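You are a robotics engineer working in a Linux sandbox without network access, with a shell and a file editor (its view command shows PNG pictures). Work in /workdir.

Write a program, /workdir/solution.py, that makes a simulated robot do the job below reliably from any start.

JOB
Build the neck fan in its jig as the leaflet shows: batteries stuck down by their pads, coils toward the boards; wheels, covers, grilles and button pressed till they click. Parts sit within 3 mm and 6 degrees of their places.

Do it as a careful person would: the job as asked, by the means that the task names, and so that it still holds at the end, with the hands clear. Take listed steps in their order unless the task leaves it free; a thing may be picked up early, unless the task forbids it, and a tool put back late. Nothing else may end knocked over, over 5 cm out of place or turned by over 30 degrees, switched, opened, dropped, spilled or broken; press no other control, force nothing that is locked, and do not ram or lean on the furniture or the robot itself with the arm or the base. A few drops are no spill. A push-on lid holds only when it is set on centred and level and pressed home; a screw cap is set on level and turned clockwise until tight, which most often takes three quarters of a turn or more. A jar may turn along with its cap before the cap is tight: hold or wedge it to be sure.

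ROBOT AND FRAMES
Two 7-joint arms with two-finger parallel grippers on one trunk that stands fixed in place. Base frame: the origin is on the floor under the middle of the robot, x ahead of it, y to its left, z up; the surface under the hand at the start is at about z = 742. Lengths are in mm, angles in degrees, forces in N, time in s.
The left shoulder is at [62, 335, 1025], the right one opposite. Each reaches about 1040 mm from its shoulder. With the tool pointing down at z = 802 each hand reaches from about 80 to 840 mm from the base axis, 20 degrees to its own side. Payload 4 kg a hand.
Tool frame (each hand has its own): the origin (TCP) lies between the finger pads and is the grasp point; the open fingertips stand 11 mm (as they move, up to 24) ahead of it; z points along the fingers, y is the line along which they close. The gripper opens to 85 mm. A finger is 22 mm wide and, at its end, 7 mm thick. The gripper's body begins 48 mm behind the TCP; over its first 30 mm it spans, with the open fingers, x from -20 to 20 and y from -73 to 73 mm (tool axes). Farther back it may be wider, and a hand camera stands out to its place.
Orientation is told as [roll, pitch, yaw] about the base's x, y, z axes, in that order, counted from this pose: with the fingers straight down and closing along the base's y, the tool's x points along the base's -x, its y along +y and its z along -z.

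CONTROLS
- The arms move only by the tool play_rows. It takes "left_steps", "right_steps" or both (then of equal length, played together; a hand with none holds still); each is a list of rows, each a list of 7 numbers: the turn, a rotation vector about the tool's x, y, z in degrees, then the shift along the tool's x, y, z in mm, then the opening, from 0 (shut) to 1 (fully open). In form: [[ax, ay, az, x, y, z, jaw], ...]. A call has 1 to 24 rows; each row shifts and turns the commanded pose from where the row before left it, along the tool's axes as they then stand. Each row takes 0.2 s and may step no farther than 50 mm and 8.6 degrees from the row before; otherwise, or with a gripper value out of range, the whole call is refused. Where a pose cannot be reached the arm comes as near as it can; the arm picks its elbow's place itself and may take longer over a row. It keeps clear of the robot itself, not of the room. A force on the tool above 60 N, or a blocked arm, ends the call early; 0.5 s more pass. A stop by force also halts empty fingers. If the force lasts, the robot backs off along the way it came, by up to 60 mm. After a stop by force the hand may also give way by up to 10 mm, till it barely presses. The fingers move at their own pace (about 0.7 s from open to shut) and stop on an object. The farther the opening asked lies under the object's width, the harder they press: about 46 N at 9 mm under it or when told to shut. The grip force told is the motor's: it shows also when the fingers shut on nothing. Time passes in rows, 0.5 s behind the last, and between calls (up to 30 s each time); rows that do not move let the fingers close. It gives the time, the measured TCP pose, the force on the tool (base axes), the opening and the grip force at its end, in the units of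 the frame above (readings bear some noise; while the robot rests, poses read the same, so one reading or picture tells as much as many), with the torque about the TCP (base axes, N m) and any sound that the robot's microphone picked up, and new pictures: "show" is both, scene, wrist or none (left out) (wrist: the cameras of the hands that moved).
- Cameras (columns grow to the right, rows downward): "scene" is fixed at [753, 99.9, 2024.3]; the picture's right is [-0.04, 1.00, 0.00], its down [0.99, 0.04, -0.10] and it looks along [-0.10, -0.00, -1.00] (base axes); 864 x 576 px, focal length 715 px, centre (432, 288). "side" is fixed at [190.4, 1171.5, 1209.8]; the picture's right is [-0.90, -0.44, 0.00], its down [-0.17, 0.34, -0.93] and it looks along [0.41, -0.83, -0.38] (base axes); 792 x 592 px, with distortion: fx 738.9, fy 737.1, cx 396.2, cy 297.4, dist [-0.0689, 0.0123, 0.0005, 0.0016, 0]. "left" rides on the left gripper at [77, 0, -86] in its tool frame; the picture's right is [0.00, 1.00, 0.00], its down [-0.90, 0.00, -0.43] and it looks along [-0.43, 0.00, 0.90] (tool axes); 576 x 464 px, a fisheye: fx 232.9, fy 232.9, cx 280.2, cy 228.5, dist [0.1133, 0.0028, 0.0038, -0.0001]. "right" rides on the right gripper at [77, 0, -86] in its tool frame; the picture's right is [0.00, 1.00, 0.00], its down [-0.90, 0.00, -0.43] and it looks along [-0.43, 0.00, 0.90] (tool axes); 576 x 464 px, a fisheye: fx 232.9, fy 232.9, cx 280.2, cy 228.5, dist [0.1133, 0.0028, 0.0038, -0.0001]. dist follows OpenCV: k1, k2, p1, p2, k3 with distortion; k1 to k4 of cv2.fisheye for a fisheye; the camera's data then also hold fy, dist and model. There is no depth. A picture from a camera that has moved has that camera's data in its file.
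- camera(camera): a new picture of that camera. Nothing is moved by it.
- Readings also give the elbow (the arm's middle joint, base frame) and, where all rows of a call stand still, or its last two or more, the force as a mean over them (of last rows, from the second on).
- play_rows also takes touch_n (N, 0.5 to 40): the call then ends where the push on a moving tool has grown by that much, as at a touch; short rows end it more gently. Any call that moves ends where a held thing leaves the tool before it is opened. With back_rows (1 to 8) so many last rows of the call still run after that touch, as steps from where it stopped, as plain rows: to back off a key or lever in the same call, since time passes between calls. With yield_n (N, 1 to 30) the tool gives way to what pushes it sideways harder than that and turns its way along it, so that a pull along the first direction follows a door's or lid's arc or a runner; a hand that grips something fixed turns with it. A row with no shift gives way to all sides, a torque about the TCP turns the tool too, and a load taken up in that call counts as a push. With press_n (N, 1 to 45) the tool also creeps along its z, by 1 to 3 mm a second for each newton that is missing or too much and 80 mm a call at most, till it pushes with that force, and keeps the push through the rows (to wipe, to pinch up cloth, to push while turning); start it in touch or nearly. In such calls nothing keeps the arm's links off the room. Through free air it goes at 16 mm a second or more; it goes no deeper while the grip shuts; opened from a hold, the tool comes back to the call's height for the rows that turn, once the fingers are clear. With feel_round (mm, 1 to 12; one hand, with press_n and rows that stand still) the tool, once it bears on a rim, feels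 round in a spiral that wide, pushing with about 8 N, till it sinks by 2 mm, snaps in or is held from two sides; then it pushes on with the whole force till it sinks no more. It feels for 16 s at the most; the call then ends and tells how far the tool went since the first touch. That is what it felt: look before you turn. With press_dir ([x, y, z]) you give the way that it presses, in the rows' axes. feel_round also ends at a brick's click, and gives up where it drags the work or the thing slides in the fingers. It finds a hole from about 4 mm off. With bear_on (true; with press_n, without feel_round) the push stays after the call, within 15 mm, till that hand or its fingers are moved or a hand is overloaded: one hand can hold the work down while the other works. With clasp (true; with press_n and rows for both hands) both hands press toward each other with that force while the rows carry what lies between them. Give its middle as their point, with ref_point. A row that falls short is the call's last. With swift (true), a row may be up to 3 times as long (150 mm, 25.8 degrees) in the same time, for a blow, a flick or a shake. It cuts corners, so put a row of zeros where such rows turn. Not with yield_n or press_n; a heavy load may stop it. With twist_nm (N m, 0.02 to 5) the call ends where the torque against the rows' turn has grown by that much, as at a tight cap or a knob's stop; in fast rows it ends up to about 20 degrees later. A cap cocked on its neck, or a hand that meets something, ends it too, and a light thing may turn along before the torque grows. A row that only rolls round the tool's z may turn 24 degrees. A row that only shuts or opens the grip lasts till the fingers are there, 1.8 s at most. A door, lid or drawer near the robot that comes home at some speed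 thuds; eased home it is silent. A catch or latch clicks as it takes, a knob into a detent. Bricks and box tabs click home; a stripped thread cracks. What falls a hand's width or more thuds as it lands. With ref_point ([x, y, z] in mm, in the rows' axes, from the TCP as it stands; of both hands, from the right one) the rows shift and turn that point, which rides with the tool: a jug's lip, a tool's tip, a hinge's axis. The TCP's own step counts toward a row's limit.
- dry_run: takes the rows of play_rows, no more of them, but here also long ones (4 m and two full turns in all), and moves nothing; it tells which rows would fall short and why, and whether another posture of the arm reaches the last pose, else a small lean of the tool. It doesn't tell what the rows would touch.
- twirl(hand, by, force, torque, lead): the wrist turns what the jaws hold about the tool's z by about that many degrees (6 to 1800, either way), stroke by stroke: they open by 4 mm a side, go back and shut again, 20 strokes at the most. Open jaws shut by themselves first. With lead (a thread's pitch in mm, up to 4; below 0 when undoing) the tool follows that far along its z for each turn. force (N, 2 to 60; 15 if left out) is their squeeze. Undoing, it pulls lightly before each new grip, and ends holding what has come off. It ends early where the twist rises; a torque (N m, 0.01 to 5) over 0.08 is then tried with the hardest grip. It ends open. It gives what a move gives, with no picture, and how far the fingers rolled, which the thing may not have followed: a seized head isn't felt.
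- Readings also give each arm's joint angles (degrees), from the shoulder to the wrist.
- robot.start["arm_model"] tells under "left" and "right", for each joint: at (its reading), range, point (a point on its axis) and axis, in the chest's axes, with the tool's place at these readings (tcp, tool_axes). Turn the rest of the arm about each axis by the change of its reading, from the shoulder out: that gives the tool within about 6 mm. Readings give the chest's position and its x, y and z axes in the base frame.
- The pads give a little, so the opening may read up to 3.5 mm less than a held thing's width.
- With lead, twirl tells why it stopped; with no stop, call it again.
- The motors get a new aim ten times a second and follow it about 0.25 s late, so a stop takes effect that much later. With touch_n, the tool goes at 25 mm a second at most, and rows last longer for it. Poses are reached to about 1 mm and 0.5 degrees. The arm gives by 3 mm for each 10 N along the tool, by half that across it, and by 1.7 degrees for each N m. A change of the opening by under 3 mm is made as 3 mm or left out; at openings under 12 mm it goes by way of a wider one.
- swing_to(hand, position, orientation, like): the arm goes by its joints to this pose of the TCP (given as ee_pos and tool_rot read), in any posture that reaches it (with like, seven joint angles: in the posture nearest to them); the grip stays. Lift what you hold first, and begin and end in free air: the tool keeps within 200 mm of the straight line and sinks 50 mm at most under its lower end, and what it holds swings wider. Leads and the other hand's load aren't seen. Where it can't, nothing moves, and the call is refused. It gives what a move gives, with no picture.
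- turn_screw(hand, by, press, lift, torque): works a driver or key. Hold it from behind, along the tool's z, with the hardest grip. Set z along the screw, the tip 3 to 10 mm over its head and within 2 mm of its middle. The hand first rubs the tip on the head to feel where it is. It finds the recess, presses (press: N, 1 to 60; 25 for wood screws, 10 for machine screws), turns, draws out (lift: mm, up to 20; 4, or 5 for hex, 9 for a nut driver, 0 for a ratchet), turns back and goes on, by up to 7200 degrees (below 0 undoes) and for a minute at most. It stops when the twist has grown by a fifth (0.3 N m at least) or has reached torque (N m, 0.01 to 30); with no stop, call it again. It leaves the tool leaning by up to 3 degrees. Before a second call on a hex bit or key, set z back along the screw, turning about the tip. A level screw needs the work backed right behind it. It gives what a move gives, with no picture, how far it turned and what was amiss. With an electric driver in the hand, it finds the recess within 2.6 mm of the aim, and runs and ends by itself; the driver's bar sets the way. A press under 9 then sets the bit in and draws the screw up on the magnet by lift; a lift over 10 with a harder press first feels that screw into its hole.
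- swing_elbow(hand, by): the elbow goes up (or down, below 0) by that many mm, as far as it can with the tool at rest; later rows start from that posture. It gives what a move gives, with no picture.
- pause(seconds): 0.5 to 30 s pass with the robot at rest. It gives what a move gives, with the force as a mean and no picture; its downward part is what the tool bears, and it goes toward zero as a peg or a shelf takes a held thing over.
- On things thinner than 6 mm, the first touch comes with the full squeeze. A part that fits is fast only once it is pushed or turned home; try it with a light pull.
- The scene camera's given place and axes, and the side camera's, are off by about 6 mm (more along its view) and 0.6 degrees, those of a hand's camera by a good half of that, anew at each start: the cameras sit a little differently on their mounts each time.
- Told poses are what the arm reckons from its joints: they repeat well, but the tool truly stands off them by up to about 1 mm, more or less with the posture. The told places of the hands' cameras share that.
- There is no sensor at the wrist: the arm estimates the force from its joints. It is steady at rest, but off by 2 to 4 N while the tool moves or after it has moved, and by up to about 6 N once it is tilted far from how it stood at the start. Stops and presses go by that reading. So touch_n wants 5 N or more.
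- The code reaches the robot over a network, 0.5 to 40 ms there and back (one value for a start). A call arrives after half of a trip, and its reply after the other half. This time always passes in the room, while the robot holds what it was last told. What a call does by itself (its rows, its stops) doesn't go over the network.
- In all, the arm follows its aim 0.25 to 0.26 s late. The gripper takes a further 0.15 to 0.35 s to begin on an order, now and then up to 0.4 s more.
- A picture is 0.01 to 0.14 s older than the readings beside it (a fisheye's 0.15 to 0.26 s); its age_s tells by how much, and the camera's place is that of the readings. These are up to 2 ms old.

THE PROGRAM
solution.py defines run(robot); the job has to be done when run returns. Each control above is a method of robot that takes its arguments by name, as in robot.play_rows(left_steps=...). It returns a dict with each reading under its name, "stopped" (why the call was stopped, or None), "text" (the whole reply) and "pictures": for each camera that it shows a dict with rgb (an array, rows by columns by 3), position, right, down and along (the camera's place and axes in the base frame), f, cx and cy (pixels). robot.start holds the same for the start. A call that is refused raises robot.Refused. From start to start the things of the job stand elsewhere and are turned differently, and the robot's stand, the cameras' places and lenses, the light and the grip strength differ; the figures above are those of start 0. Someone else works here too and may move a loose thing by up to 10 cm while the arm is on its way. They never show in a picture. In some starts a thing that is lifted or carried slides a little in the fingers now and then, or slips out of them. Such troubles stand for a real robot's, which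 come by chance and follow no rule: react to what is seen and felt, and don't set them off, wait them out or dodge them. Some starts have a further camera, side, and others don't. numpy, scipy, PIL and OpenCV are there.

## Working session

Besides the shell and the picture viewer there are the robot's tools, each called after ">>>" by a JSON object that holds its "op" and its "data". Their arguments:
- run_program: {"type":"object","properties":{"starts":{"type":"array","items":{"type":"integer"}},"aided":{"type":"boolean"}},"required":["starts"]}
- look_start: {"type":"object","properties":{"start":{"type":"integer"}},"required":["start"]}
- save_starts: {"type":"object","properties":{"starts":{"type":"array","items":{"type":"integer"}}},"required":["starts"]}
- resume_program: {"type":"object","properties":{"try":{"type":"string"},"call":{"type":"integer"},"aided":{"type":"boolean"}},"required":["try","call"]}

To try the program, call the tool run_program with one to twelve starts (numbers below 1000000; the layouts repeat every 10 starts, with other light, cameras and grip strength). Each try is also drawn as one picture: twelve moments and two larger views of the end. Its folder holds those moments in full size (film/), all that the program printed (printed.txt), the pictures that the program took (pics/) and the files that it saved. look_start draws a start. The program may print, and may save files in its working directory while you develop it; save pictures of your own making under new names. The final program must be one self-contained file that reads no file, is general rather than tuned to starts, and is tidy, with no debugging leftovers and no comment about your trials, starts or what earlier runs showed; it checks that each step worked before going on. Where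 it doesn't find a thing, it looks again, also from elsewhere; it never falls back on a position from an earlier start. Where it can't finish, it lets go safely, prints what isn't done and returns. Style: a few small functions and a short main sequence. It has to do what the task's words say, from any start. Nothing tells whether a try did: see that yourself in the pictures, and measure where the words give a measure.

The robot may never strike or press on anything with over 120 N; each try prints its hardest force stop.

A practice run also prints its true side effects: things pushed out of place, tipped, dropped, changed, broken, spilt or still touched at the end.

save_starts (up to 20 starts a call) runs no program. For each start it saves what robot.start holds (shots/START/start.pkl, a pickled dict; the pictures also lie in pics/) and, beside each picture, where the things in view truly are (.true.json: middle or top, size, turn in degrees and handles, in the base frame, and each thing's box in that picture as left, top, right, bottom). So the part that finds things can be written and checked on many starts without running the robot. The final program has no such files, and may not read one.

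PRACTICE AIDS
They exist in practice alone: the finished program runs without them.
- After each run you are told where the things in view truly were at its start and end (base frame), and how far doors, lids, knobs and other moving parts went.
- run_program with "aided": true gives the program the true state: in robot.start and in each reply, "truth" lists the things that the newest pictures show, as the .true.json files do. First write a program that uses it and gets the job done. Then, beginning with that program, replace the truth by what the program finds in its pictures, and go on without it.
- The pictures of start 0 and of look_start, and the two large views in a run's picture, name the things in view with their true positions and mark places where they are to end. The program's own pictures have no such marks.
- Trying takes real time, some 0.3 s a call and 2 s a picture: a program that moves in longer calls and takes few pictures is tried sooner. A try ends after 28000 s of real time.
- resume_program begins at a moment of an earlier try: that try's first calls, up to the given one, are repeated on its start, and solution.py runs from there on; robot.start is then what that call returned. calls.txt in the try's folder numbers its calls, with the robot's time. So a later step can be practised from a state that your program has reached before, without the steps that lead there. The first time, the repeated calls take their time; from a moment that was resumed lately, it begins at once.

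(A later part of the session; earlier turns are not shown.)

View /workdir/tmp/a.png

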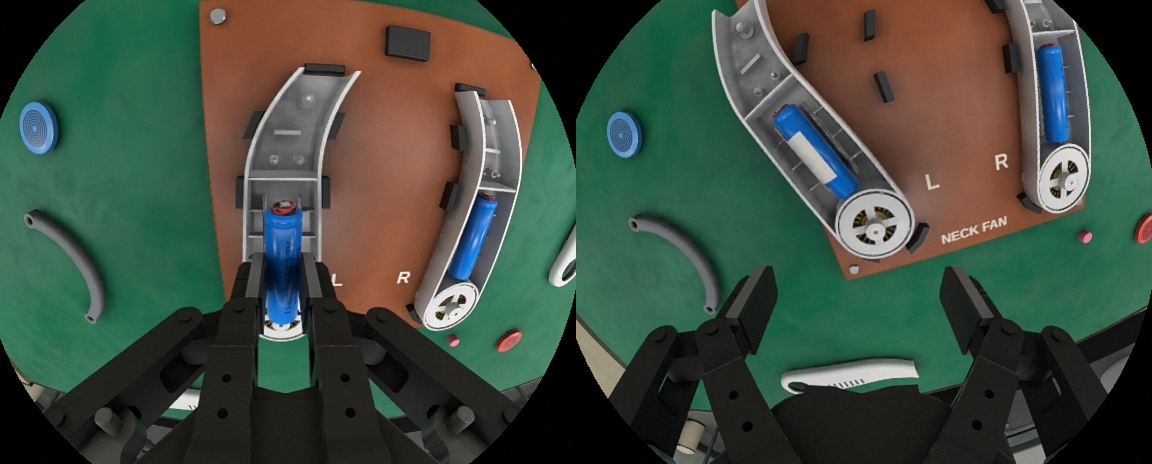

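```bash
cd /workdir && ls && wc -l src/*.py && cat build.sh dbg.py && cat src/a_geometry.py src/b_camera.py src/c_shapes.py
```

```text
ba.py
build.sh
d13.py
dbg.py
dev.py
ed.py
geo.py
mv.py
pics
runs
shots
solution.py
src
start0
tmp
util.py
   85 src/a_geometry.py
   65 src/b_camera.py
  125 src/c_shapes.py
   91 src/d_fit.py
   84 src/e_find.py
   70 src/f_parts.py
  120 src/g_hand.py
  113 src/h_bench.py
  110 src/i_look.py
   76 src/j_plan.py
  225 src/k_work.py
 1164 total
#!/bin/sh
# build.sh            debug build;  build.sh resume RUN N  debug build from checkpoint N;  build.sh final
cd /workdir
if [ "$1" = final ]; then cat src/*.py | grep -v '#dbg' > solution.py
else cat src/*.py dbg.py > solution.py
  if [ "$1" = resume ]; then sed -i "s|^RESUME=None|RESUME='/workdir/runs/$2/cp$3.pkl'|" solution.py; python3 -c "import pickle;print('call',pickle.load(open('/workdir/runs/$2/cp$3.pkl','rb'))['n'])"; shift 3; fi
  for f in "$@"; do cat $f >> solution.py; done
fi
python3 -c "exec(open('solution.py').read())" && wc -l solution.py


import pickle as _pk, time as _tm
np.set_printoptions(suppress=True, linewidth=220, precision=2)
_D = dict(n=0, t=0, out=None, keep=[], pics=[])
def six(T): return np.r_[T[:3,3],turn_of(flat(yaw=-yaw_of(T))@T)[:2],yaw_of(T)]
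def log(*a):
    print(f"[{_D['n']} {_D['t']:.0f}s]", *[round(float(v),2) if isinstance(v,(float,np.floating)) else v for v in a], file=_D['out'], flush=True)
def keep(tag, part, views, pose, extra=None):
    _D['keep'].append(dict(tag=tag, part=part.title, n=_D['n'], pose=pose, extra=extra, views=[([i for i,p in enumerate(_D['pics']) if p['rgb'] is v.rgb][0], inverse(v.told)@v.pose, v.tool, v.opening) for v in views]))
def checkpoint(b):
    _pk.dump(dict(n=_D['n'], b={k:v for k,v in vars(b).items() if k not in('robot','hands','built')}, built={p.title:v for p,v in b.built.items()},
        hands=[{k:v for k,v in vars(h).items() if k!='robot'} for h in b.hands]), open(f"cp{len(b.built)}.pkl",'wb'))
class _Spy:
    def __init__(s, r): s._r=r; s.start={k:v for k,v in r.start.items() if k!='pictures'}; s.Refused=r.Refused
    def __getattr__(s, k):
        def f(**kw):
            _D['n']+=1
            r=getattr(s._r,k)(**kw); _D['t']=r.get('t',_D['t'])
            for c,p in (r.get('pictures') or {}).items(): p['truth']=r.get('truth'); p['n']=_D['n']; p['cam']=c; _D['pics'].append(p)
            snd=[l for l in r['text'].splitlines() if any(w in l.lower() for w in('sound','click','thud','crack','hear'))]
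            if snd: log('  SOUND', snd, [(k,r[k]) for k in r if 'sound' in k or 'hear' in k])
            if r.get('stopped') and 'as much as was asked' not in r['stopped']: log('  STOP', r['stopped'])
            return r
        return f
_run=run
QUICK=True
RESUME=None
def run(robot):
    _D['out']=open('out.txt','w'); t0=_tm.time()
    if RESUME:
        C=_pk.load(open(RESUME,'rb')); _D['n']=C['n']; g=globals(); bi=build_in
        def sv(b):
            vars(b).update(C['b']); b.built={p:C['built'][p.title] for p in PARTS if p.title in C['built']}
            for h,d in zip(b.hands,C['hands']): vars(h).update(d)
        g['survey']=sv; g['clear_batteries']=lambda b:None; g['build_in']=lambda b,p: None if p in b.built else bi(b,p)
    try: _run(_Spy(robot))
    finally:
        log('END real', round(_tm.time()-t0), 'cpu', round(_tm.process_time()), 'pics', len(_D['pics']))
        _pk.dump(dict(keep=_D['keep'], pics=[{k:v for k,v in p.items() if k!='rgb'} for p in _D['pics']]), open('keep.pkl','wb'))
"""Builds the neck fan in its jig, step by step as the leaflet shows.

Lengths are in mm and angles in degrees. Poses are 4 x 4 matrices in the base frame.
"""
import itertools
from copy import copy
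from dataclasses import dataclass, replace
from types import SimpleNamespace

import cv2
import numpy as np
from scipy.ndimage import gaussian_filter1d, map_coordinates
from scipy.spatial.transform import Rotation


class Trouble(Exception):
    """A step did not work, but may if it is tried again."""


class Lost(Exception):
    """The job cannot go on."""


# ---------------------------------------------------------------- geometry

def frame(position=(0, 0, 0), turn=(0, 0, 0)):
    """The pose with this origin and this rotation vector."""
    pose = np.eye(4)
    pose[:3, :3] = Rotation.from_rotvec(turn, degrees=True).as_matrix()
    pose[:3, 3] = position
    return pose


def flat(x=0, y=0, z=0, yaw=0):
    return frame((x, y, z), (0, 0, yaw))


def inverse(pose):
    return np.linalg.inv(pose)


def apply(pose, points):
    return np.asarray(points, float) @ pose[:3, :3].T + pose[:3, 3]


def turn_of(pose):
    return Rotation.from_matrix(pose[:3, :3]).as_rotvec(degrees=True)


def yaw_of(pose):
    return np.degrees(np.arctan2(pose[1, 0] - pose[0, 1], pose[0, 0] + pose[1, 1]))


def tilt_of(pose):
    return np.degrees(np.arccos(np.clip(pose[2, 2], -1, 1)))


def wrap(angle):
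    return (angle + 180) % 360 - 180


def length(vectors):
    return np.linalg.norm(vectors, axis=-1)


def unit(vectors):
    return vectors / (length(vectors)[..., None] + 1e-12)


def levelled(pose):
    return flat(*pose[:3, 3], yaw_of(pose))


def raised(pose, height):
    return flat(z=height) @ pose


DOWN = frame(turn=(180, 0, 0))  # the tool with its fingers down, closing along y, its camera toward x


def tip_reach(opening):
    """How far the fingertips stand ahead of the TCP."""
    return np.sqrt(57.15 ** 2 - (opening / 2 - 5.5) ** 2) - 33.05


# ---------------------------------------------------------------- pictures

LIGHT, DARK, PALE, RED, BLUE, YELLOW, GREEN, LIME = range(8)


class View:
    """A picture with its camera; for a hand camera also with the tool's pose and opening."""

    def __init__(self, picture, mount=np.eye(4), tool=None, opening=None):
        u, _, v = np.linalg.svd(np.array([picture[k] for k in ("right", "down", "along")]).T)
        self.told = frame(picture["position"])
        self.told[:3, :3] = u @ v
        self.pose = self.told @ mount
        self.focal = np.array([picture["f"], picture.get("fy", picture["f"])])
        self.centre = np.array([picture["cx"], picture["cy"]])
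        self.fisheye = picture["dist"] if picture.get("model") == "fisheye" else None
        self.rgb, self.tool, self.opening = picture["rgb"], tool, opening
        self.free = np.pad(np.ones(np.subtract(self.rgb.shape[:2], 8), np.uint8), 4)
        r, g, b = cv2.split(cv2.GaussianBlur(self.rgb.astype(np.float32), (0, 0), 0.6))
        low, high = np.min([r, g, b], axis=0), np.max([r, g, b], axis=0)
        self.channels = [low, -high, 200 * low / (high + 10), r - 2 * g + b, b - (r + g) / 2,
                         np.minimum(r, g) - b, g - r, 2 * (g - b)]

    def project(self, points):
        p = (points - self.pose[:3, 3]) @ self.pose[:3, :3]
        if self.fisheye is None:
            return p[..., :2] / p[..., 2:] * self.focal + self.centre
        angle = np.arctan2(length(p[..., :2]), p[..., 2])
        radius = angle * np.polyval([*self.fisheye[::-1], 1], angle ** 2)
        return unit(p[..., :2]) * radius[..., None] * self.focal + self.centre

    def without(self, points):
        """This view with all left out that lies behind the body which these points span."""
        view, hull = copy(self), cv2.convexHull(self.project(points).astype(np.int32))
        view.free = cv2.polylines(cv2.fillPoly(self.free.copy(), [hull], 0), [hull], True, 0, 5)
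        return view

    def sees(self, points):
        """Which points are in the picture, not left out and not behind the camera's own gripper."""
        pixels = self.project(points)
        at = np.clip(pixels, 0, np.subtract(self.free.shape[::-1], 1)).astype(int)
        seen = self.free[at[..., 1], at[..., 0]] > 0
        if self.tool is None:
            return seen
        seen &= length(pixels - self.centre) < 1.18 * self.focal[0]
        eye = apply(inverse(self.tool), self.pose[:3, 3])
        ray = apply(inverse(self.tool), points) - eye
        half, tip = self.opening / 2, tip_reach(self.opening)
        fingers = [(x, half - 1, half + 9, tip + 1) for x in (11.5, 4, -4, -11)]
        for x, inner, outer, end in fingers + [(11.5, half, half + 17, tip - 12), (15, half - 6, 80, tip - 36),
                                               (20, 0, 80, tip - 57)]:
            share = (x - eye[0]) / np.minimum(ray[..., 0], -1e-6)
            y, z = np.abs(eye[1] + share * ray[..., 1]), eye[2] + share * ray[..., 2]
            seen &= ~((share < 1.01) & (y >= inner) & (y < outer) & (z < end))
        return seen

    def sample(self, channel, pixels):
        """Each row of pixels, read from its own channel."""
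        values = np.zeros(pixels.shape[:-1])
        for c in np.unique(channel):
            at = pixels[channel == c]
            values[channel == c] = map_coordinates(self.channels[c], [at[..., 1], at[..., 0]], order=1, mode="nearest")
        return values


# ---------------------------------------------------------------- shapes
# A part's origin is on its underside and its x points to the neck once it is built in.
# The jig's origin is in the middle of its top.

def ring(radius, x=0, y=0, start=0, end=360):
    angle = np.radians(np.linspace(start, end, 49))
    return np.c_[x + radius * np.cos(angle), y + radius * np.sin(angle)]


def box(x0, x1, y0, y1):
    return np.array([(x0, y0), (x1, y0), (x1, y1), (x0, y1), (x0, y0)], float)


def edge(path, z, channel, top=None, bend=0, step=1.5):
    """Points along a contour; the channel is stronger on the path's left.

    With top it is a wall from z up to there, with bend it is rounded by that radius.
    Rows hold x, y, z, the outward normal, half the wall's height, the bend and the channel.
    """
    path = np.asarray(path, float)
    run = np.r_[0, np.cumsum(length(np.diff(path, axis=0)))]
    count = max(2, round(run[-1] / step))
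    at = (np.arange(count) + 0.5) * run[-1] / count
    before, here, after = (np.c_[np.interp(s, run, path[:, 0]), np.interp(s, run, path[:, 1])]
                           for s in (at - 0.7, at, at + 0.7))
    way, one = unit(after - before), np.ones(count)
    top = z if top is None else top
    return np.c_[here, one * (z + top) / 2, way[:, 1], -way[:, 0], 0 * one,
                 one * (top - z) / 2, one * bend, one * channel]


def mirrored(edges, sign=-1):
    return edges * [1, sign, 1, 1, sign, 1, 1, 1, 1]


def pod_outline(inset=0):
    """The outline that the right shell and the right cover share, open at the neck."""
    x = np.linspace(2, 167, 56)
    middle = 0.0066 * np.maximum(x - 106.8, 0) ** 2
    half = np.interp(x, [0, 20, 40, 60, 100, 120, 167.5], [28.45, 27.7, 26.85, 25.55, 22.4, 20.75, 15.9])
    half -= inset * np.hypot(1, np.gradient(middle, x))
    return np.vstack([np.c_[x, middle + half][::-1], ring(28.45 - inset, 0, 0, 90, 270), np.c_[x, middle - half]])


def shell_edges():
    inside = pod_outline(2.15)[::-1]
    return [edge(pod_outline(), 22, LIGHT, step=3), edge(inside[:48], 22, LIGHT, step=3),
            edge(inside[-48:], 22, LIGHT, step=3), edge(ring(26.4)[::-1], 21.8, LIGHT, step=2),
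            edge(ring(28.45, 0, 0, -45, 45), 21.5, LIGHT, step=2), edge([(108.7, -17), (108.7, 17)], 21, LIGHT, step=2),
            edge([(107.1, 17), (107.1, -17)], 21, LIGHT, step=2)]


def cover_edges():
    slots = [edge(box(x - 1.25, x + 1.25, 4, 22.9 - 0.073 * x)[::-1], 15, LIGHT, step=2.5) for x in range(45, 94, 8)]
    return [edge(pod_outline(0.25), 3, LIGHT, top=11, step=4), edge(ring(17.25)[::-1], 14.9, LIGHT), np.vstack(slots)]


def motor_edges():
    return [edge(ring(7), 9.2, LIGHT, step=0.8)]


def wheel_edges():
    return [edge(ring(20.7), 13.2, YELLOW), edge(ring(9.5), 13.2, YELLOW, step=1)]


def plate_edges():
    window = np.vstack([[(3, 8)], ring(15.4, 0, 0, 78.7, 11.3), [(8, 3)]])
    windows = [edge(window @ flat(yaw=a)[:2, :2], 2, LIGHT) for a in (0, 90, 180, 270)]
    return [edge(ring(25.4), 1.9, LIGHT, step=2), np.vstack(windows)]


def battery_edges():
    return [edge([(-31, 0), (31, 0)], 10.3, BLUE, bend=9), edge([(31, 0), (-31, 0)], 10.3, BLUE, bend=9),
            edge([(-34, 4), (-34, -4)], 17.4, BLUE, step=0.4), edge([(34, -4), (34, 4)], 17.4, BLUE, step=0.4)]


def board_edges(channel, near, far):
    holes = [edge(ring(2, -7.1, y)[::-1], 1.6, channel, step=1) for y in (-7.5, 7.5)]
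    return [edge(box(-12, 12, -12, 12), 1.6, channel), np.vstack(holes),
            edge(box(near, far, -6, 6), 9.6, LIGHT, step=0.6)]


BAND_RADIUS, BAND_CENTRE, BAND_EYE = 65.7, -26.5, 61.6


def band_arc(offset, half_angle):
    return ring(BAND_RADIUS + offset, BAND_CENTRE, 0, -half_angle, half_angle)


def band_edges():
    eye, hole = edge(ring(8, 0, BAND_EYE, 45, 265), 12, LIGHT), edge(ring(3.3, 0, BAND_EYE)[::-1], 11, LIGHT, step=1)
    return [edge(band_arc(0, 55), 6, LIGHT, bend=7.4, step=2.5), edge(band_arc(0, -55), 6, LIGHT, bend=7.4, step=2.5),
            np.vstack([eye, mirrored(eye)]), np.vstack([hole, mirrored(hole)])]


def grille_edges(channel):
    return [edge(ring(21), 3.2, channel, top=8.2)]


def button_edges():
    return [edge(ring(6.5), 0.8, RED, top=10, step=0.7)]


def jig_edges():
    stops = [[(3.2, 99.4), (22.8, 97.8), (22.8, 104.3), (3.1, 105.9)],
             [(3.1, 44.0), (22.9, 45.6), (22.9, 52.0), (3.1, 50.4)],
             [(47.2, 92.4), (63.0, 84.6), (63.0, 91.9), (47.2, 99.2)],
             [(47.2, 44.2), (63.1, 38.9), (63.1, 45.8), (47.2, 50.7)],
             [(-109.4, 86.6), (-103.0, 96.1), (-93.6, 102.6), (-95.9, 108.4), (-107.7, 100.6), (-115.4, 89.0)],
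             [(-115.5, 61.0), (-107.7, 49.1), (-95.9, 41.4), (-93.6, 47.2), (-103.1, 53.7), (-109.6, 63.2)]]
    half = [edge(stop + stop[:1], 0, DARK, top=9.1, step=3) for stop in stops]
    half.append(edge(box(85.9, 91.1, 39.1, 62.8), 0, DARK, top=4.3, step=3))
    return [edge(box(-131.8, 132.7, -124.6, 124.6), 0, RED, step=4),
            edge(box(100.2, 118, -13.8, 13.8), 0, DARK, top=5.7, step=3), *[np.vstack([e, mirrored(e)]) for e in half]]


LEAFLET_HALF, LEAFLET_DEPTH, LEAFLET_SLOPE = 210, 157, 1.6


def leaflet_edges():
    edges = edge([(90, LEAFLET_HALF), (0, LEAFLET_HALF), (0, -LEAFLET_HALF), (90, -LEAFLET_HALF)], 0, RED, step=4)
    edges[:, 2] = edges[:, 0] * LEAFLET_SLOPE
    return edges
```

```bash
cd /workdir && cat src/d_fit.py src/e_find.py src/f_parts.py
```

```text
# ---------------------------------------------------------------- fitting shapes to pictures

def contour(edges, pose, view):
    """The model's points that form its contour from this camera, in the part's axes, and their tangents."""
    points, normal, wall, bend = edges[:, :3], edges[:, 3:6], edges[:, 6], edges[:, 7]
    to_eye = apply(inverse(pose), view.pose[:3, 3]) - points
    across, up = unit(np.c_[to_eye[:, 2], -np.sum(to_eye * normal, axis=1)]).T
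    points = points + normal * (bend * across)[:, None] + np.outer(bend * up + wall * np.sign(up), [0, 0, 1])
    return points, np.cross([0, 0, 1], normal)


@dataclass
class Match:
    """Contour points of a model and where one picture shows them."""
    view: View
    points: np.ndarray
    pixels: np.ndarray
    normals: np.ndarray
    weights: np.ndarray

    def misses(self, pose, swell=0):
        return np.sum((self.view.project(apply(pose, self.points)) - self.pixels) * self.normals, axis=1) + swell


def visible_contour(edges, pose, view):
    points, tangents = contour(edges, pose, view)
    seen = view.sees(apply(pose, points))
    pixels = view.project(apply(pose, points[seen]))
    way = unit(view.project(apply(pose, (points + 0.1 * tangents)[seen])) - pixels)
    return points[seen], pixels, np.c_[-way[:, 1], way[:, 0]], edges[seen, 8].astype(int)


def match(edges, pose, view, reach):
    """Seeks each contour point along its normal, up to reach pixels away."""
    points, pixels, normals, channel = visible_contour(edges, pose, view)
    steps = np.arange(-reach - 1.5, reach + 1.6, 0.5)
    profile = view.sample(channel, pixels[:, None] + steps[:, None] * normals[:, None])
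    drop = -2 * gaussian_filter1d(profile, 1.2, axis=1, order=1, mode="nearest")
    peaks = np.where((drop >= np.roll(drop, 1, 1)) & (drop > np.roll(drop, -1, 1)), drop, 0)
    best = np.argmax((peaks * np.exp(-(steps / reach) ** 2))[:, 2:-2], axis=1) + 2
    a, b, c = (drop[np.arange(len(best)), best + k] for k in (-1, 0, 1))
    shift = steps[best] + np.clip(0.25 * (c - a) / np.maximum(2 * b - a - c, 1e-6), -0.5, 0.5)
    weights = np.clip((peaks[np.arange(len(best)), best] - 2) / 8, 0, 1)
    return Match(view, points, pixels + shift[:, None] * normals, normals, weights)


def solve(misses, weights, x, spread, scale):
    """Least squares in which misses far above scale count little and x is held to within spread of zero."""
    for _ in range(2):
        now = misses(x)
        slopes = np.array([(misses(x + nudge) - now) / 1e-3 for nudge in np.eye(len(x)) * 1e-3]).T
        step = np.zeros(len(x))
        for _ in range(8):
            trust = weights / (max(scale, 0.7) ** 2 * (1 + ((now + slopes @ step) / scale) ** 2))
            step = -np.linalg.solve(slopes.T * trust @ slopes + np.diag(spread ** -2.0),
                                    slopes.T * trust @ now + x / spread ** 2)
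        x = x + step
    return x


def adjust(edges, views, place, x, spread, reaches):
    """Tunes x till the model at place(x, view) lies on the pictures; also tells the share of its contour found."""
    x, spread = np.r_[x, 0], np.r_[spread, 0.15]
    for reach in reaches:
        matches = [match(edges, place(x, view), view, reach) for view in views]
        weights = np.concatenate([m.weights for m in matches])

        def misses(x):
            return np.concatenate([m.misses(place(x, m.view), x[-1]) for m in matches])

        x = solve(misses, weights, x, spread, reach / 4)
    return x, np.sum(weights * (np.abs(misses(x)) < 1)) / max(len(weights), 20)


def fit(edges, views, pose, spread, reaches=(5, 3, 2)):
    """The pose of a model in these pictures, and the share of its contour that was found.

    spread is how far it may be from the given pose: along, then about its own x, y and z.
    """
    x, share = adjust(edges, views, lambda x, view: pose @ frame(x[:3], x[3:6]), np.zeros(6), spread, reaches)
    return pose @ frame(x[:3], x[3:6]), share


def fit_mount(edges, views, pose):
    """The pose of a level model of known height, how the camera sits on its mount, and the share found."""
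    def place(x, view):
        return view.pose @ inverse(view.told @ frame(x[3:6], x[6:9])) @ pose @ flat(*x[:2], 0, x[2])

    x, share = adjust(edges, views, place, np.zeros(9), (10, 10, 3, 5, 5, 5, 1, 1, 1), (16, 12, 8, 5, 3, 2))
    return pose @ flat(*x[:2], 0, x[2]), frame(x[3:6], x[6:9]), share


# ---------------------------------------------------------------- finding shapes by their colours

def colours_of(rgb):
    hue, strength, value = cv2.split(cv2.cvtColor(rgb.astype(np.float32), cv2.COLOR_RGB2HSV))

    def hues(low, high, least=0.26):
        return ((hue - low) % 360 < high - low) & (strength > least) & (strength * value > 14)

    mat, red = hues(95, 182), hues(-45, 11, 0.12)
    return {"mat": mat, "lime": hues(80, np.median(hue[mat]) - 9 if mat.any() else 140), "jig": hues(5, 30, 0.15),
            "pale": (strength <= 0.26) & (value > 45) & ~red, "blue": hues(192, 222), "navy": hues(212, 270),
            "yellow": hues(28, 70), "red": red}


def stamp(path, size, width=0):
    """A filter that averages over a polygon, or over a stripe of that width round it; all in pixels."""
    fine = np.zeros((4 * size, 4 * size), np.uint8)
    corners = [np.round(4 * path + 2 * size - 0.5).astype(np.int32)]
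    if width:
        cv2.polylines(fine, corners, True, 1, int(8 * width))
    cv2.fillPoly(fine, corners, 0 if width else 1)
    return fine.reshape(size, 4, size, 4).sum(axis=(1, 3)).astype(np.float32) / fine.sum()


class Chart:
    """A picture redrawn as the bench looks from straight above, sorted into colours."""

    def __init__(self, view, centre, half, step):
        x, y = np.meshgrid(np.arange(-half[0], half[0], step), np.arange(-half[1], half[1], step))
        self.view, self.step, self.points = view, step, np.dstack([x, y, 0 * x]) + np.asarray(centre, float)
        self.pixels = view.project(self.points).astype(np.float32)
        colours, seen = colours_of(self.redraw(view.rgb)), view.sees(self.points)
        bench = cv2.morphologyEx(np.uint8(seen & (colours["mat"] | colours["jig"])), cv2.MORPH_OPEN, np.ones((3, 3)))
        bench = cv2.morphologyEx(bench, cv2.MORPH_CLOSE, np.ones((7, 7)))
        outlines = sorted(cv2.findContours(bench, cv2.RETR_EXTERNAL, cv2.CHAIN_APPROX_SIMPLE)[0], key=cv2.contourArea)
        self.bench = seen & (cv2.fillPoly(0 * bench, [cv2.convexHull(o) for o in outlines[-1:]], 1) > 0)
        self.colours = {name: np.float32(mask & self.bench) for name, mask in colours.items()}

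    def redraw(self, image):
        return cv2.remap(image, self.pixels, None, cv2.INTER_LINEAR)

    def share(self, colours, path, width=0):
        """For each point, how much of the polygon laid there, or of a stripe round it, has these colours."""
        size = 2 * int((np.abs(path).max() + width) / self.step) + 3
        mask = sum(self.colours[name] for name in colours.split())
        return cv2.filter2D(mask, -1, stamp(path / self.step, size, width / self.step), borderType=cv2.BORDER_CONSTANT)

    def falls(self, channel):
        """Where a channel falls steeply, for each of 24 directions."""
        along_y, along_x = np.gradient(-self.redraw(self.view.channels[channel]))
        steep = np.hypot(along_x, along_y)
        drops = [along_x * float(x) + along_y * float(y) for x, y in ring(1)[:-1:2]]
        marks = [np.clip(drop / 6 - 0.4, 0, 1) * (drop > 0.87 * steep) for drop in drops]
        return [0.4 * mark + 0.6 * cv2.dilate(mark, np.ones((3, 3))) for mark in marks]

    def contour_share(self, edges, pose, falls):
        """For each point, how much of the contour is seen if the model is moved there from this pose."""
        points, eye = apply(pose, contour(edges, pose, self.view)[0]), self.view.pose[:3, 3]
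        points = eye + (points - eye) * (eye[2] - self.points[0, 0, 2]) / (eye[2] - points[:, 2:])
        cells = np.round((points - pose[:3, 3])[:, :2] / self.step).astype(int)
        ways = np.round((np.degrees(np.arctan2(edges[:, 4], edges[:, 3])) + yaw_of(pose)) / 15).astype(int) % 24
        return sum(np.roll(falls[c][way], -cell, (1, 0)) for c, way, cell in zip(edges[:, 8], ways, cells)) / len(edges)

    def spots(self, shape, count=5):
        """The best places for a shape with its middle at the chart's height: (score, pose)."""
        edges = shape.edges[::len(shape.edges) // 80 + 1]
        falls = {channel: self.falls(int(channel)) for channel in set(edges[:, 8])}

        def score(yaw):
            pose = flat(*self.points.mean(axis=(0, 1)), yaw) @ frame(-shape.middle)
            path = shape.outline @ pose[:2, :2].T
            return (self.contour_share(edges, pose, falls) ** 2 * np.minimum(self.share(shape.colours, path) / 0.7, 1)
                    * (1 - 0.7 * self.share(shape.colours, path, width=6)))

        scores = np.array([score(yaw) for yaw in shape.yaws])
        best, spots = scores.max(axis=0), []
        for _ in range(count):
            i, j = np.unravel_index(best.argmax(), best.shape)
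            pose = flat(*self.points[i, j], shape.yaws[scores[:, i, j].argmax()])
            spots.append((best[i, j], raised(pose, -shape.middle[2])))
            best[length(self.points - self.points[i, j]) < 25] = 0
        return spots


# ---------------------------------------------------------------- the parts, in the leaflet's order

@dataclass(eq=False)
class Part:
    name: str
    colours: str
    outline: np.ndarray
    edges: np.ndarray
    height: float
    width: float  # between the fingers
    tips: float  # the fingertips' height over its underside
    seat: tuple  # its place on the base
    entry: float  # how far over its seat it first meets something
    stop: float = 0  # how far over its seat it rests till it is pressed
    drop: float = 0  # how far over its seat it is let go, where the fingers have no room to go on
    grips: tuple = tuple((0, 0, heading) for heading in range(0, 360, 15))  # x, y and the camera's side
    symmetry: float = 360  # the least turn that leaves it the same
    pitch: float = 16  # how far the hand may lean as it sets it in
    presses: tuple = ()  # where it is pressed home
    clicks: bool = False
    base: str = "shell"
    side: str = "right"

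    def __post_init__(self):
        self.edges = np.vstack(self.edges)
        self.middle = np.r_[(self.outline.min(axis=0) + self.outline.max(axis=0)) / 2, self.edges[:, 2].mean()]
        self.body = np.array([(x, y, z) for x, y in self.outline for z in (0, self.height)])
        self.yaws = [0] if self.symmetry == ROUND else list(range(0, self.symmetry, 3))
        self.title = f"{self.side} {self.name}".strip()

    def on_left(self, **changes):
        mirror = dict(side="left", outline=self.outline * (1, -1), edges=mirrored(self.edges),
                      seat=np.multiply(self.seat, (1, -1, 1)), presses=[(x, -y) for x, y in self.presses],
                      grips=[(x, -y, -heading) for x, y, heading in self.grips])
        return replace(self, **{**mirror, **changes})


def band_grips():
    return [(BAND_CENTRE + BAND_RADIUS * np.cos(np.radians(a)), BAND_RADIUS * np.sin(np.radians(a)), a + side)
            for a, side in ((0, 90), (0, -90), (-22, 90), (22, -90))]


ROUND = 1
SHELL = Part("shell", "pale", pod_outline(), shell_edges(), height=22, width=52, tips=7, seat=(-82.4, -75, 0), entry=9,
             grips=((57, 0, 0), (57, 0, 180)), base="jig")
MOTOR = Part("motor", "pale", ring(7), motor_edges(), height=13.6, width=14, tips=3.5, seat=(0, 0, 2.2), entry=3,
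             symmetry=ROUND, pitch=8)
WHEEL = Part("wheel", "yellow", ring(20.5), wheel_edges(), height=13.2, width=41.4, tips=7.2, seat=(0, 0, 5.2),
             entry=12, drop=10.4, symmetry=ROUND, pitch=0, presses=((0, 0),), clicks=True)
PLATE = Part("window plate", "pale", ring(25.4), plate_edges(), height=9.6, width=13, tips=3.7, seat=(0, 0, 18.7),
             entry=3.5, symmetry=90)
BATTERY = Part("battery", "blue", box(-34, 34, -9, 9), battery_edges(), height=19.3, width=18, tips=6.5,
               seat=(65.6, 0, 2), entry=7, drop=2.6, grips=((0, 0, 0), (0, 0, 180)), pitch=8, presses=((0, 0),))
BOARD = Part("board", "lime pale", box(-12, 12, -12, 12), board_edges(LIME, 0.8, 9.4), height=9.6, width=8.6, tips=4.5,
             seat=(124.1, 3, 9.7), entry=5, grips=((5.1, 1.5, 90), (5.1, 1.5, -90)), pitch=8)
BAND = Part("neck band", "pale", np.vstack([band_arc(7, 72), band_arc(-7, -72)]), band_edges(), height=12, width=14,
            tips=2, seat=(70, 0, 5.5), entry=13, grips=band_grips(), base="jig", side="")
COVER = Part("cover", "pale", pod_outline(), cover_edges(), height=15, width=51.5, tips=4.5, seat=(0, 0, 19), entry=4,
             stop=2, grips=((66, 0, 0), (66, 0, 180)), presses=((70, 0), (30, 0), (145, 9)), clicks=True)
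BUTTON = Part("button", "red", ring(6.5), button_edges(), height=10, width=13, tips=4.5, seat=(123.5, 3, 15), entry=4,
              stop=2, symmetry=ROUND, presses=((0, 0),), clicks=True, base="cover")
GRILLE = Part("grille", "red", ring(21), grille_edges(RED), height=9, width=42, tips=3.5, seat=(0, 0, 11.8), entry=4,
              stop=2, symmetry=ROUND, pitch=8, presses=((0, 0),), clicks=True, base="cover")
PARTS = [SHELL, SHELL.on_left(), MOTOR, MOTOR.on_left(), WHEEL, WHEEL.on_left(), PLATE, PLATE.on_left(),
         BATTERY, BATTERY.on_left(), BOARD,
         BOARD.on_left(colours="navy pale", edges=board_edges(BLUE, 1, 6.5), width=5.5,
                       grips=((3.75, -1.5, 90), (3.75, -1.5, -90))),
         BAND, COVER, COVER.on_left(), BUTTON, GRILLE, GRILLE.on_left(colours="blue", edges=grille_edges(BLUE))]
```

```bash
cd /workdir && cat src/g_hand.py src/h_bench.py src/i_look.py
```

```text
# ---------------------------------------------------------------- moving a hand

TIP, WRIST, WIDE = tip_reach(0), 309.5, 85
NEAR, FAR = 275, 722  # the wrist's distances from its shoulder between which the arm moves freely


def line(start, end, step=45):
    """Poses along the straight way from start to end, a row apart."""
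    shift, turn = end[:3, 3] - start[:3, 3], turn_of(inverse(start) @ end)
    count = int(max(length(shift) / step, length(turn) / 7.5)) + 1
    return [frame(shift * u) @ start @ frame(turn=turn * u) for u in np.linspace(0, 1, count + 1)[1:]]


class Hand:
    """One arm with its gripper and camera; aim is the pose that it was last told to take."""

    def __init__(self, robot, name):
        self.robot, self.name, self.reading = robot, name, robot.start
        self.side = 1 if name == "left" else -1
        self.shoulder = np.array([60, 330 * self.side, 1025.0])
        self.home = self.pointing((150, 690 * self.side, 890))
        self.aim, self.jaw = self.pose, WIDE
        self.mount, self.jig = np.eye(4), None

    def read(self, what):
        return np.array(self.reading[f"{self.name}_{what}"])

    @property
    def pose(self):
        turn = Rotation.from_euler("xyz", self.read("tool_rot"), degrees=True).as_rotvec(degrees=True)
        return frame(self.read("ee_pos"), turn) @ frame(turn=(0, 180, 0))

    @property
    def parked(self):
        return length((self.pose - self.home)[:3, 3]) < 20

    def bearing(self, point):
        return np.degrees(np.arctan2(point[1] - self.shoulder[1], point[0] - self.shoulder[0]))

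    def polar(self, pose):
        """A pose as bearing and distance from the shoulder, height, lean (two angles) and twist of the wrist."""
        bearing = self.bearing(pose[:3, 3])
        local = inverse(flat(*self.shoulder[:2], 0, bearing)) @ pose @ DOWN
        twist = yaw_of(local)
        return np.r_[bearing, local[[0, 2], 3], turn_of(local @ flat(yaw=-twist))[:2], twist]

    def from_polar(self, bearing, distance, height, lean_x, lean_y, twist):
        return (flat(*self.shoulder[:2], 0, bearing) @ frame((distance, 0, height), (lean_x, lean_y, 0))
                @ flat(yaw=twist) @ DOWN)

    def reaches(self, pose):
        return NEAR < length(apply(pose, (0, 0, -WRIST)) - self.shoulder) < FAR and abs(self.polar(pose)[5]) < 150

    def pointing(self, point, twist=0):
        """The most upright pose within reach that has the shut fingertips at point."""
        for lean in sorted(range(-20, 60), key=abs):
            pose = self.from_polar(self.bearing(point), length((point - self.shoulder)[:2]), point[2], 0, -lean, twist)
            if self.reaches(pose @ flat(z=-TIP)):
                return pose @ flat(z=-TIP)
        raise Trouble("out of reach")

    def move(self, *poses, jaw=None, step=45, **options):
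        """Goes straight through the poses; tells whether it got to the end without a stop."""
        self.jaw = self.jaw if jaw is None else min(max(jaw, 0), WIDE)
        path = [self.aim]
        for pose in poses or [self.aim]:
            path += line(path[-1], pose, step)
        steps = [inverse(a) @ b for a, b in zip(path, path[1:])]
        rows = [np.r_[turn_of(s), s[:3, 3], self.jaw / WIDE].tolist() for s in steps]
        for first in range(0, len(rows), 24):
            self.reading = self.robot.play_rows(**{f"{self.name}_steps": rows[first:first + 24]}, **options)
            if self.reading["stopped"]:
                self.aim = self.pose
                if "left the tool" in self.reading["stopped"]:
                    raise Trouble("it slipped out of the fingers")
                return False
        miss = inverse(path[-1]) @ self.pose
        drift = 0 if length(self.read("ft_force")) > 8 else np.clip(length(miss[:3, 3]) / 2.5, 0.25, 1)
        self.aim = path[-1] @ frame(drift * miss[:3, 3], drift * turn_of(miss))
        return True

    def go(self, *poses, **options):
        if not self.move(*poses, **options):
            raise Trouble(self.reading["stopped"])

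    def touches(self, pose, force=6):
        """Creeps toward pose; tells whether something was met on the way."""
        return not self.move(pose, step=3, touch_n=force)

    def settle(self, pose):
        """Comes down to pose again and again till the joints' friction leaves the tool right over it."""
        self.go(pose)
        for _ in range(6):
            if length((self.pose - pose)[:2, 3]) > 0.5:
                self.go(raised(pose, 3), pose)

    def travel(self, pose, floor, gate, **options):
        """Goes round the shoulder to pose, above floor, and beyond x = gate only straight out and in."""
        ends = [raised(p, max(floor - p[2, 3], 0)) for p in (self.aim, pose)]
        a, b = (self.polar(flat(x=min(gate - p[0, 3], 0)) @ p) for p in ends)
        count = int(max(abs(b[0] - a[0]) / 20, abs(b[5] - a[5]) / 60)) + 1
        arc = [self.from_polar(*p) for p in np.linspace(a, b, count + 1)]
        detour = [flat(x=min(gate - p[0, 3], 0)) @ p for p in arc]
        close = length((pose - self.aim)[:2, 3]) < 90 and abs(b[5] - a[5]) < 120
        self.go(ends[0], *(ends if close else detour), ends[1], pose, **options)

    def unwind(self):
        """Swings the arm home into its plain posture, with the elbow up."""
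        bearing = self.bearing(self.home[:3, 3])
        self.reading = self.robot.swing_to(hand=self.name, position=self.home[:3, 3].tolist(),
                                           orientation=[0, 0, float(wrap(bearing + 180))],
                                           like=[-abs(float(bearing)), 20, 0, 110, 0, 50, 0])
        self.aim = self.pose

    def look(self):
        self.reading = self.robot.pause(seconds=0.5)
        picture = self.robot.camera(camera=self.name)["pictures"][self.name]
        return View(picture, self.mount, self.pose, float(self.read("opening")))


# ---------------------------------------------------------------- the bench

JIG, JIG_HALF, JIG_HEIGHT = np.vstack(jig_edges()), np.array([132, 124]), 12
FIXED = 0.01  # a spread that lets nothing move


def clearance(tool, opening, points):
    """How far the gripper stays from these points; below zero it would hit one."""
    tip, half = tip_reach(opening), opening / 2
    x, y, z = apply(inverse(tool), points).T
    blocks = [(-11, 11, half + 9, tip), (-12, 12, half + 17, tip - 14), (-20, 20, 73, tip - 38), (-45, 100, 45, -62)]
    return min(np.max([back - x, x - front, abs(y) - wide, z - end], axis=0).min(initial=99)
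               for back, front, wide, end in blocks)


class Bench:
    """The hands and what is known of the table, the jig, the leaflet and the parts built in."""

    def __init__(self, robot):
        self.robot, self.hands = robot, [Hand(robot, "left"), Hand(robot, "right")]
        self.height, self.gate, self.scene_mount = 742, 600, np.eye(4)
        self.jig, self.leaflet = None, np.zeros((0, 3))
        self.built = {}  # each part's pose in the jig's axes
        self.failed = np.zeros((0, 4, 4))  # the tool's poses at grasps that failed

    @property
    def floor(self):
        """The least height at which a hand carries a part over everything on the bench."""
        return self.height + JIG_HEIGHT + 46 + max([22] + [pose[2, 3] + p.height for p, pose in self.built.items()])

    def park(self, *hands):
        for hand in hands:
            if not hand.parked:
                hand.travel(hand.home, self.floor, self.gate)
                if abs(hand.read("joint angles")[2]) > 15:
                    hand.unwind()

    def send(self, hand, pose, **options):
        self.park(*[other for other in self.hands if other is not hand])
        hand.travel(pose, self.floor, self.gate, **options)

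    def allows(self, hand, pose):
        high = raised(pose, max(self.floor - pose[2, 3], 0))
        return hand.reaches(pose) and hand.reaches(high) and clearance(pose, 60, self.leaflet) > 8

    def nearest_hand(self, point):
        return min(self.hands, key=lambda hand: max(length(point - hand.shoulder), 720) + 20 * hand.parked
                   + length(point - hand.shoulder) / 100)

    def on_jig(self, points, margin=0):
        return np.all(np.abs(apply(inverse(self.jig), points)[..., :2]) < JIG_HALF + margin, axis=-1)

    def scene(self):
        self.park(*self.hands)
        return View(self.robot.camera(camera="scene")["pictures"]["scene"], self.scene_mount)

    def chart(self, view, centre=(650, 100), half=(450, 800), height=8, step=2):
        view = view.without(self.leaflet) if len(self.leaflet) else view
        return Chart(view, (*centre[:2], self.height + height), half, step)


def calibrate(bench, hand, jig):
    """Finds the jig as this arm reckons it, by touch and sight, and how the hand's camera sits."""
    spot = (-88, 75 * hand.side, 0)
    bench.send(hand, hand.pointing(apply(raised(jig, 150), spot)))
    views = [hand.look()]
    jig, share = fit(jig_edges()[0], views, jig, (30, 30, 15, FIXED, FIXED, 8), (40, 25, 12, 6, 3))
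    for x, y, twist in ((-90, 80, -120), (-120, -40, -50), (10, 90, 0), (-120, -20, 50), (-80, 80, 120)):
        bench.send(hand, hand.pointing(apply(jig, (x, y * hand.side, 55)), twist))
        views.append(hand.look())
    jig = fit_mount(JIG, views, jig)[0]
    chart = Chart(views[0], jig[:3, 3], (150, 150), 1)
    bare = chart.share("jig", ring(20))
    spots = apply(jig, [spot, (-35, 85 * hand.side, 0), (-90, 0, 0)])
    spot = max(spots, key=lambda p: round(bare.flat[length(chart.points - p).argmin()], 1))
    bench.send(hand, raised(hand.pointing(spot), 25), jaw=0)
    if share < 0.6 or not hand.touches(raised(hand.pointing(spot), -20)):
        raise Trouble("the jig is not where it seemed")
    jig[2, 3] = apply(hand.pose, [(-11, 0, TIP), (11, 0, TIP)])[:, 2].min() + 0.3
    hand.jig, hand.mount, share = fit_mount(JIG, views, jig)
    log('cal', hand.name, six(hand.jig), hand.mount[:3, 3], turn_of(hand.mount), share)  #dbg
    hand.go(raised(hand.pose, 50))
    hand.go(jaw=WIDE)
    if share < 0.6:
        raise Trouble(f"the {hand.name} camera does not make out the jig")


def survey(bench):
    """Finds the jig, the table's height and the leaflet, and sets the cameras right."""
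    for hand in bench.hands:
        hand.unwind()
    scene = bench.scene()
    chart = bench.chart(scene, height=JIG_HEIGHT, step=4)
    plate = SimpleNamespace(colours="jig", outline=box(-132, 132, -124, 124), edges=jig_edges()[0],
                            middle=np.zeros(3), yaws=range(-30, 31, 2))
    jig = chart.spots(plate)[0][1]
    for hand in bench.hands:
        calibrate(bench, hand, jig)
        jig = bench.jig = hand.jig.copy()
        bench.height = jig[2, 3] - JIG_HEIGHT
    seen = fit(jig_edges()[0], [scene], jig, (30, 30, FIXED, FIXED, FIXED, 1), (14, 8, 4, 2))[0]
    scene.pose = jig @ inverse(seen) @ scene.pose
    bench.scene_mount = inverse(scene.told) @ scene.pose
    fits = [fit(leaflet_edges(), [scene], jig @ flat(172, y, -JIG_HEIGHT), (30, 60, FIXED, FIXED, FIXED, 8),
                (25, 15, 8, 4, 2)) for y in (-150, -75, 0, 75, 150)]
    leaflet = max(fits, key=lambda found: found[1])[0]
    log('leaflet', six(inverse(jig) @ leaflet), [f[1] for f in fits])  #dbg
    front = [(x, y, x * LEAFLET_SLOPE) for x in np.linspace(0, LEAFLET_DEPTH, 24) for y in np.linspace(-1, 1, 29)]
    back = [(x, y, z) for x in range(0, 241, 15) for y in (-1, 1) for z in range(0, 251, 15) if z < x * LEAFLET_SLOPE]
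    bench.leaflet = apply(leaflet, np.array(front + back) * (1, LEAFLET_HALF, 1))
    bench.gate = bench.leaflet[:, 0].min() - 110


# ---------------------------------------------------------------- looking for a part

@dataclass
class Sighting:
    pose: np.ndarray
    hand: Hand
    views: list


def close_views(bench, hand, point):
    """Pictures of a point from three sides, each taken when it is asked for."""
    for twist in (0, 55, -55):
        for back in (60, 90, 120, 150, 180):
            pose = hand.pointing(apply(flat(*point[:2], bench.height + 80, hand.bearing(point)), (-back, 0, 0)), twist)
            if bench.allows(hand, pose):
                bench.send(hand, pose, jaw=WIDE)
                yield hand.look()
                break


def spots_of(bench, part, view, heights=(0,), **area):
    """Where a picture may show this part at one of these heights over the table, the likeliest place first."""
    spots = [spot for z in heights for spot in bench.chart(view, height=z + part.middle[2], **area).spots(part)]
    twins = [bench.jig @ pose for other, pose in bench.built.items() if other.name == part.name]
    log('   spots', part.title, [(round(float(s), 2), *p[:3, 3].round().tolist()) for s, p in sorted(spots, key=lambda spot: -spot[0])[:4]])  #dbg
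    return [pose for score, pose in sorted(spots, key=lambda spot: -spot[0])
            if score > 0.1 and all(length((pose - twin)[:2, 3]) > 15 for twin in twins)]


def measure(part, views, pose):
    """The part's pose near the given one, level unless a tilt fits clearly better, and the share found."""
    middle, turn = frame(part.middle), FIXED if part.symmetry == ROUND else 6
    edges = part.edges - np.r_[part.middle, np.zeros(6)]
    level = fit(edges, views, levelled(pose @ middle), (5, 5, 5, FIXED, FIXED, turn), (8, 5, 3, 2))
    roll = 0 if part.name == "battery" else 1
    tilts = [(0, 0)] if level[1] > 0.8 else [(0, 0), (0, 18), (0, -18), (18 * roll, 0), (-18 * roll, 0)]
    tilted = max((fit(edges, views, pose @ middle @ frame(turn=(*tilt, 0)), (5, 5, 5, 8 * roll + FIXED, 8, turn),
                      (8, 5, 3, 2)) for tilt in tilts), key=lambda found: found[1])
    pose, share = tilted if tilted[1] > level[1] + 0.08 else level
    return pose @ inverse(middle), share


def coil_forward(pose, views):
    """The battery's pose with its x toward the end that shows the red coil."""
    def redness(end):
        points = apply(end, list(itertools.product((34.5, 35.5, 36.5), (-2, 0, 2), (8, 10, 12, 14))))
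        colours = [cv2.remap(view.rgb, view.project(points)[None].astype(np.float32), None, cv2.INTER_LINEAR)[0]
                   for view in views]
        return np.maximum(np.array(colours, float) @ (1, -2, 1), 0).mean()

    log('   coil', redness(pose), redness(pose @ flat(yaw=180)))  #dbg
    return max(pose, pose @ flat(yaw=180), key=redness)


def inspect(bench, hand, part, guess):
    """Looks closely for the part round a guess; None if it is not there."""
    point, half = apply(guess, part.middle), 60 + length(part.outline - part.middle[:2]).max()
    views = list(close_views(bench, hand, point))
    if len(views) < 2:
        return None
    pose, share = measure(part, views, guess)
    if share < 0.85:
        heights = (0, 12, 24, 36, 46) if bench.on_jig(point, 40) else (0,)
        spots = spots_of(bench, part, views[0], heights, centre=point, half=(half, half), step=half / 100)
        pose, share = max([(pose, share)] + [measure(part, views, spot) for spot in spots[:2 + len(heights)]],
                          key=lambda found: found[1])
    log('  seen', part.title, hand.name, six(pose) - [0, 0, bench.height, 0, 0, 0], share)  #dbg
    keep('seen', part, views, pose)  #dbg
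    if share < 0.65:
        return None
    return Sighting(coil_forward(pose, views) if part.name == "battery" else pose, hand, views)


def guesses(bench, part):
    """Places worth a close look: from the scene camera first, then from a sweep with the hands' cameras."""
    spots = spots_of(bench, part, bench.scene())
    pair = part.side == "right" and part.name in ("motor", "wheel", "window plate", "battery")
    yield from sorted(spots[:1 + pair], key=lambda pose: pose[1, 3]) + spots[1 + pair:2]
    yield from spots_of(bench, part, bench.scene())[:3]
    if QUICK: return  #dbg
    for x, y in ((760, 620), (760, 330), (430, 620), (430, 250), (600, 50), (430, -100), (760, -120), (760, -420),
                 (430, -420)):
        point = np.array([min(x, bench.gate + 60), y, bench.height + 170])
        hand = bench.nearest_hand(point)
        bench.send(hand, hand.pointing(point - (60, 0, 0)), jaw=WIDE)
        yield from spots_of(bench, part, hand.look(), centre=(x + 50, y), half=(280, 280), step=1.5)[:1]


def find(bench, part, hints):
    for guess in itertools.chain(hints, guesses(bench, part)):
        sighting = inspect(bench, bench.nearest_hand(apply(guess, part.middle)), part, guess)
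        if sighting:
            return sighting
    raise Lost(f"the {part.title} is nowhere to be seen the right way up")


def obstacles(bench, part, sighting):
    """Points on top of the jig, of the parts built in and of whatever the pictures show on the mat round a part."""
    taken, bare = False, False
    for view in sighting.views:
        chart = Chart(view.without(apply(sighting.pose, part.body)),
                      (*apply(sighting.pose, part.middle)[:2], bench.height + 3), (110, 110), 2)
        taken, bare = taken | chart.bench, bare | (chart.colours["mat"] > 0)
    taken = cv2.morphologyEx(np.uint8(taken & ~bare), cv2.MORPH_OPEN, np.ones((2, 2))) > 0
    return np.vstack([chart.points[taken & ~bench.on_jig(chart.points, 12)] + (0, 0, 17),
                      chart.points[bench.on_jig(chart.points, 1)] + (0, 0, JIG_HEIGHT - 3),
                      apply(bench.jig, JIG[:, :3] * (1, 1, 2)),
                      *[apply(bench.jig @ pose, other.edges[:, :3]) for other, pose in bench.built.items()]])
```

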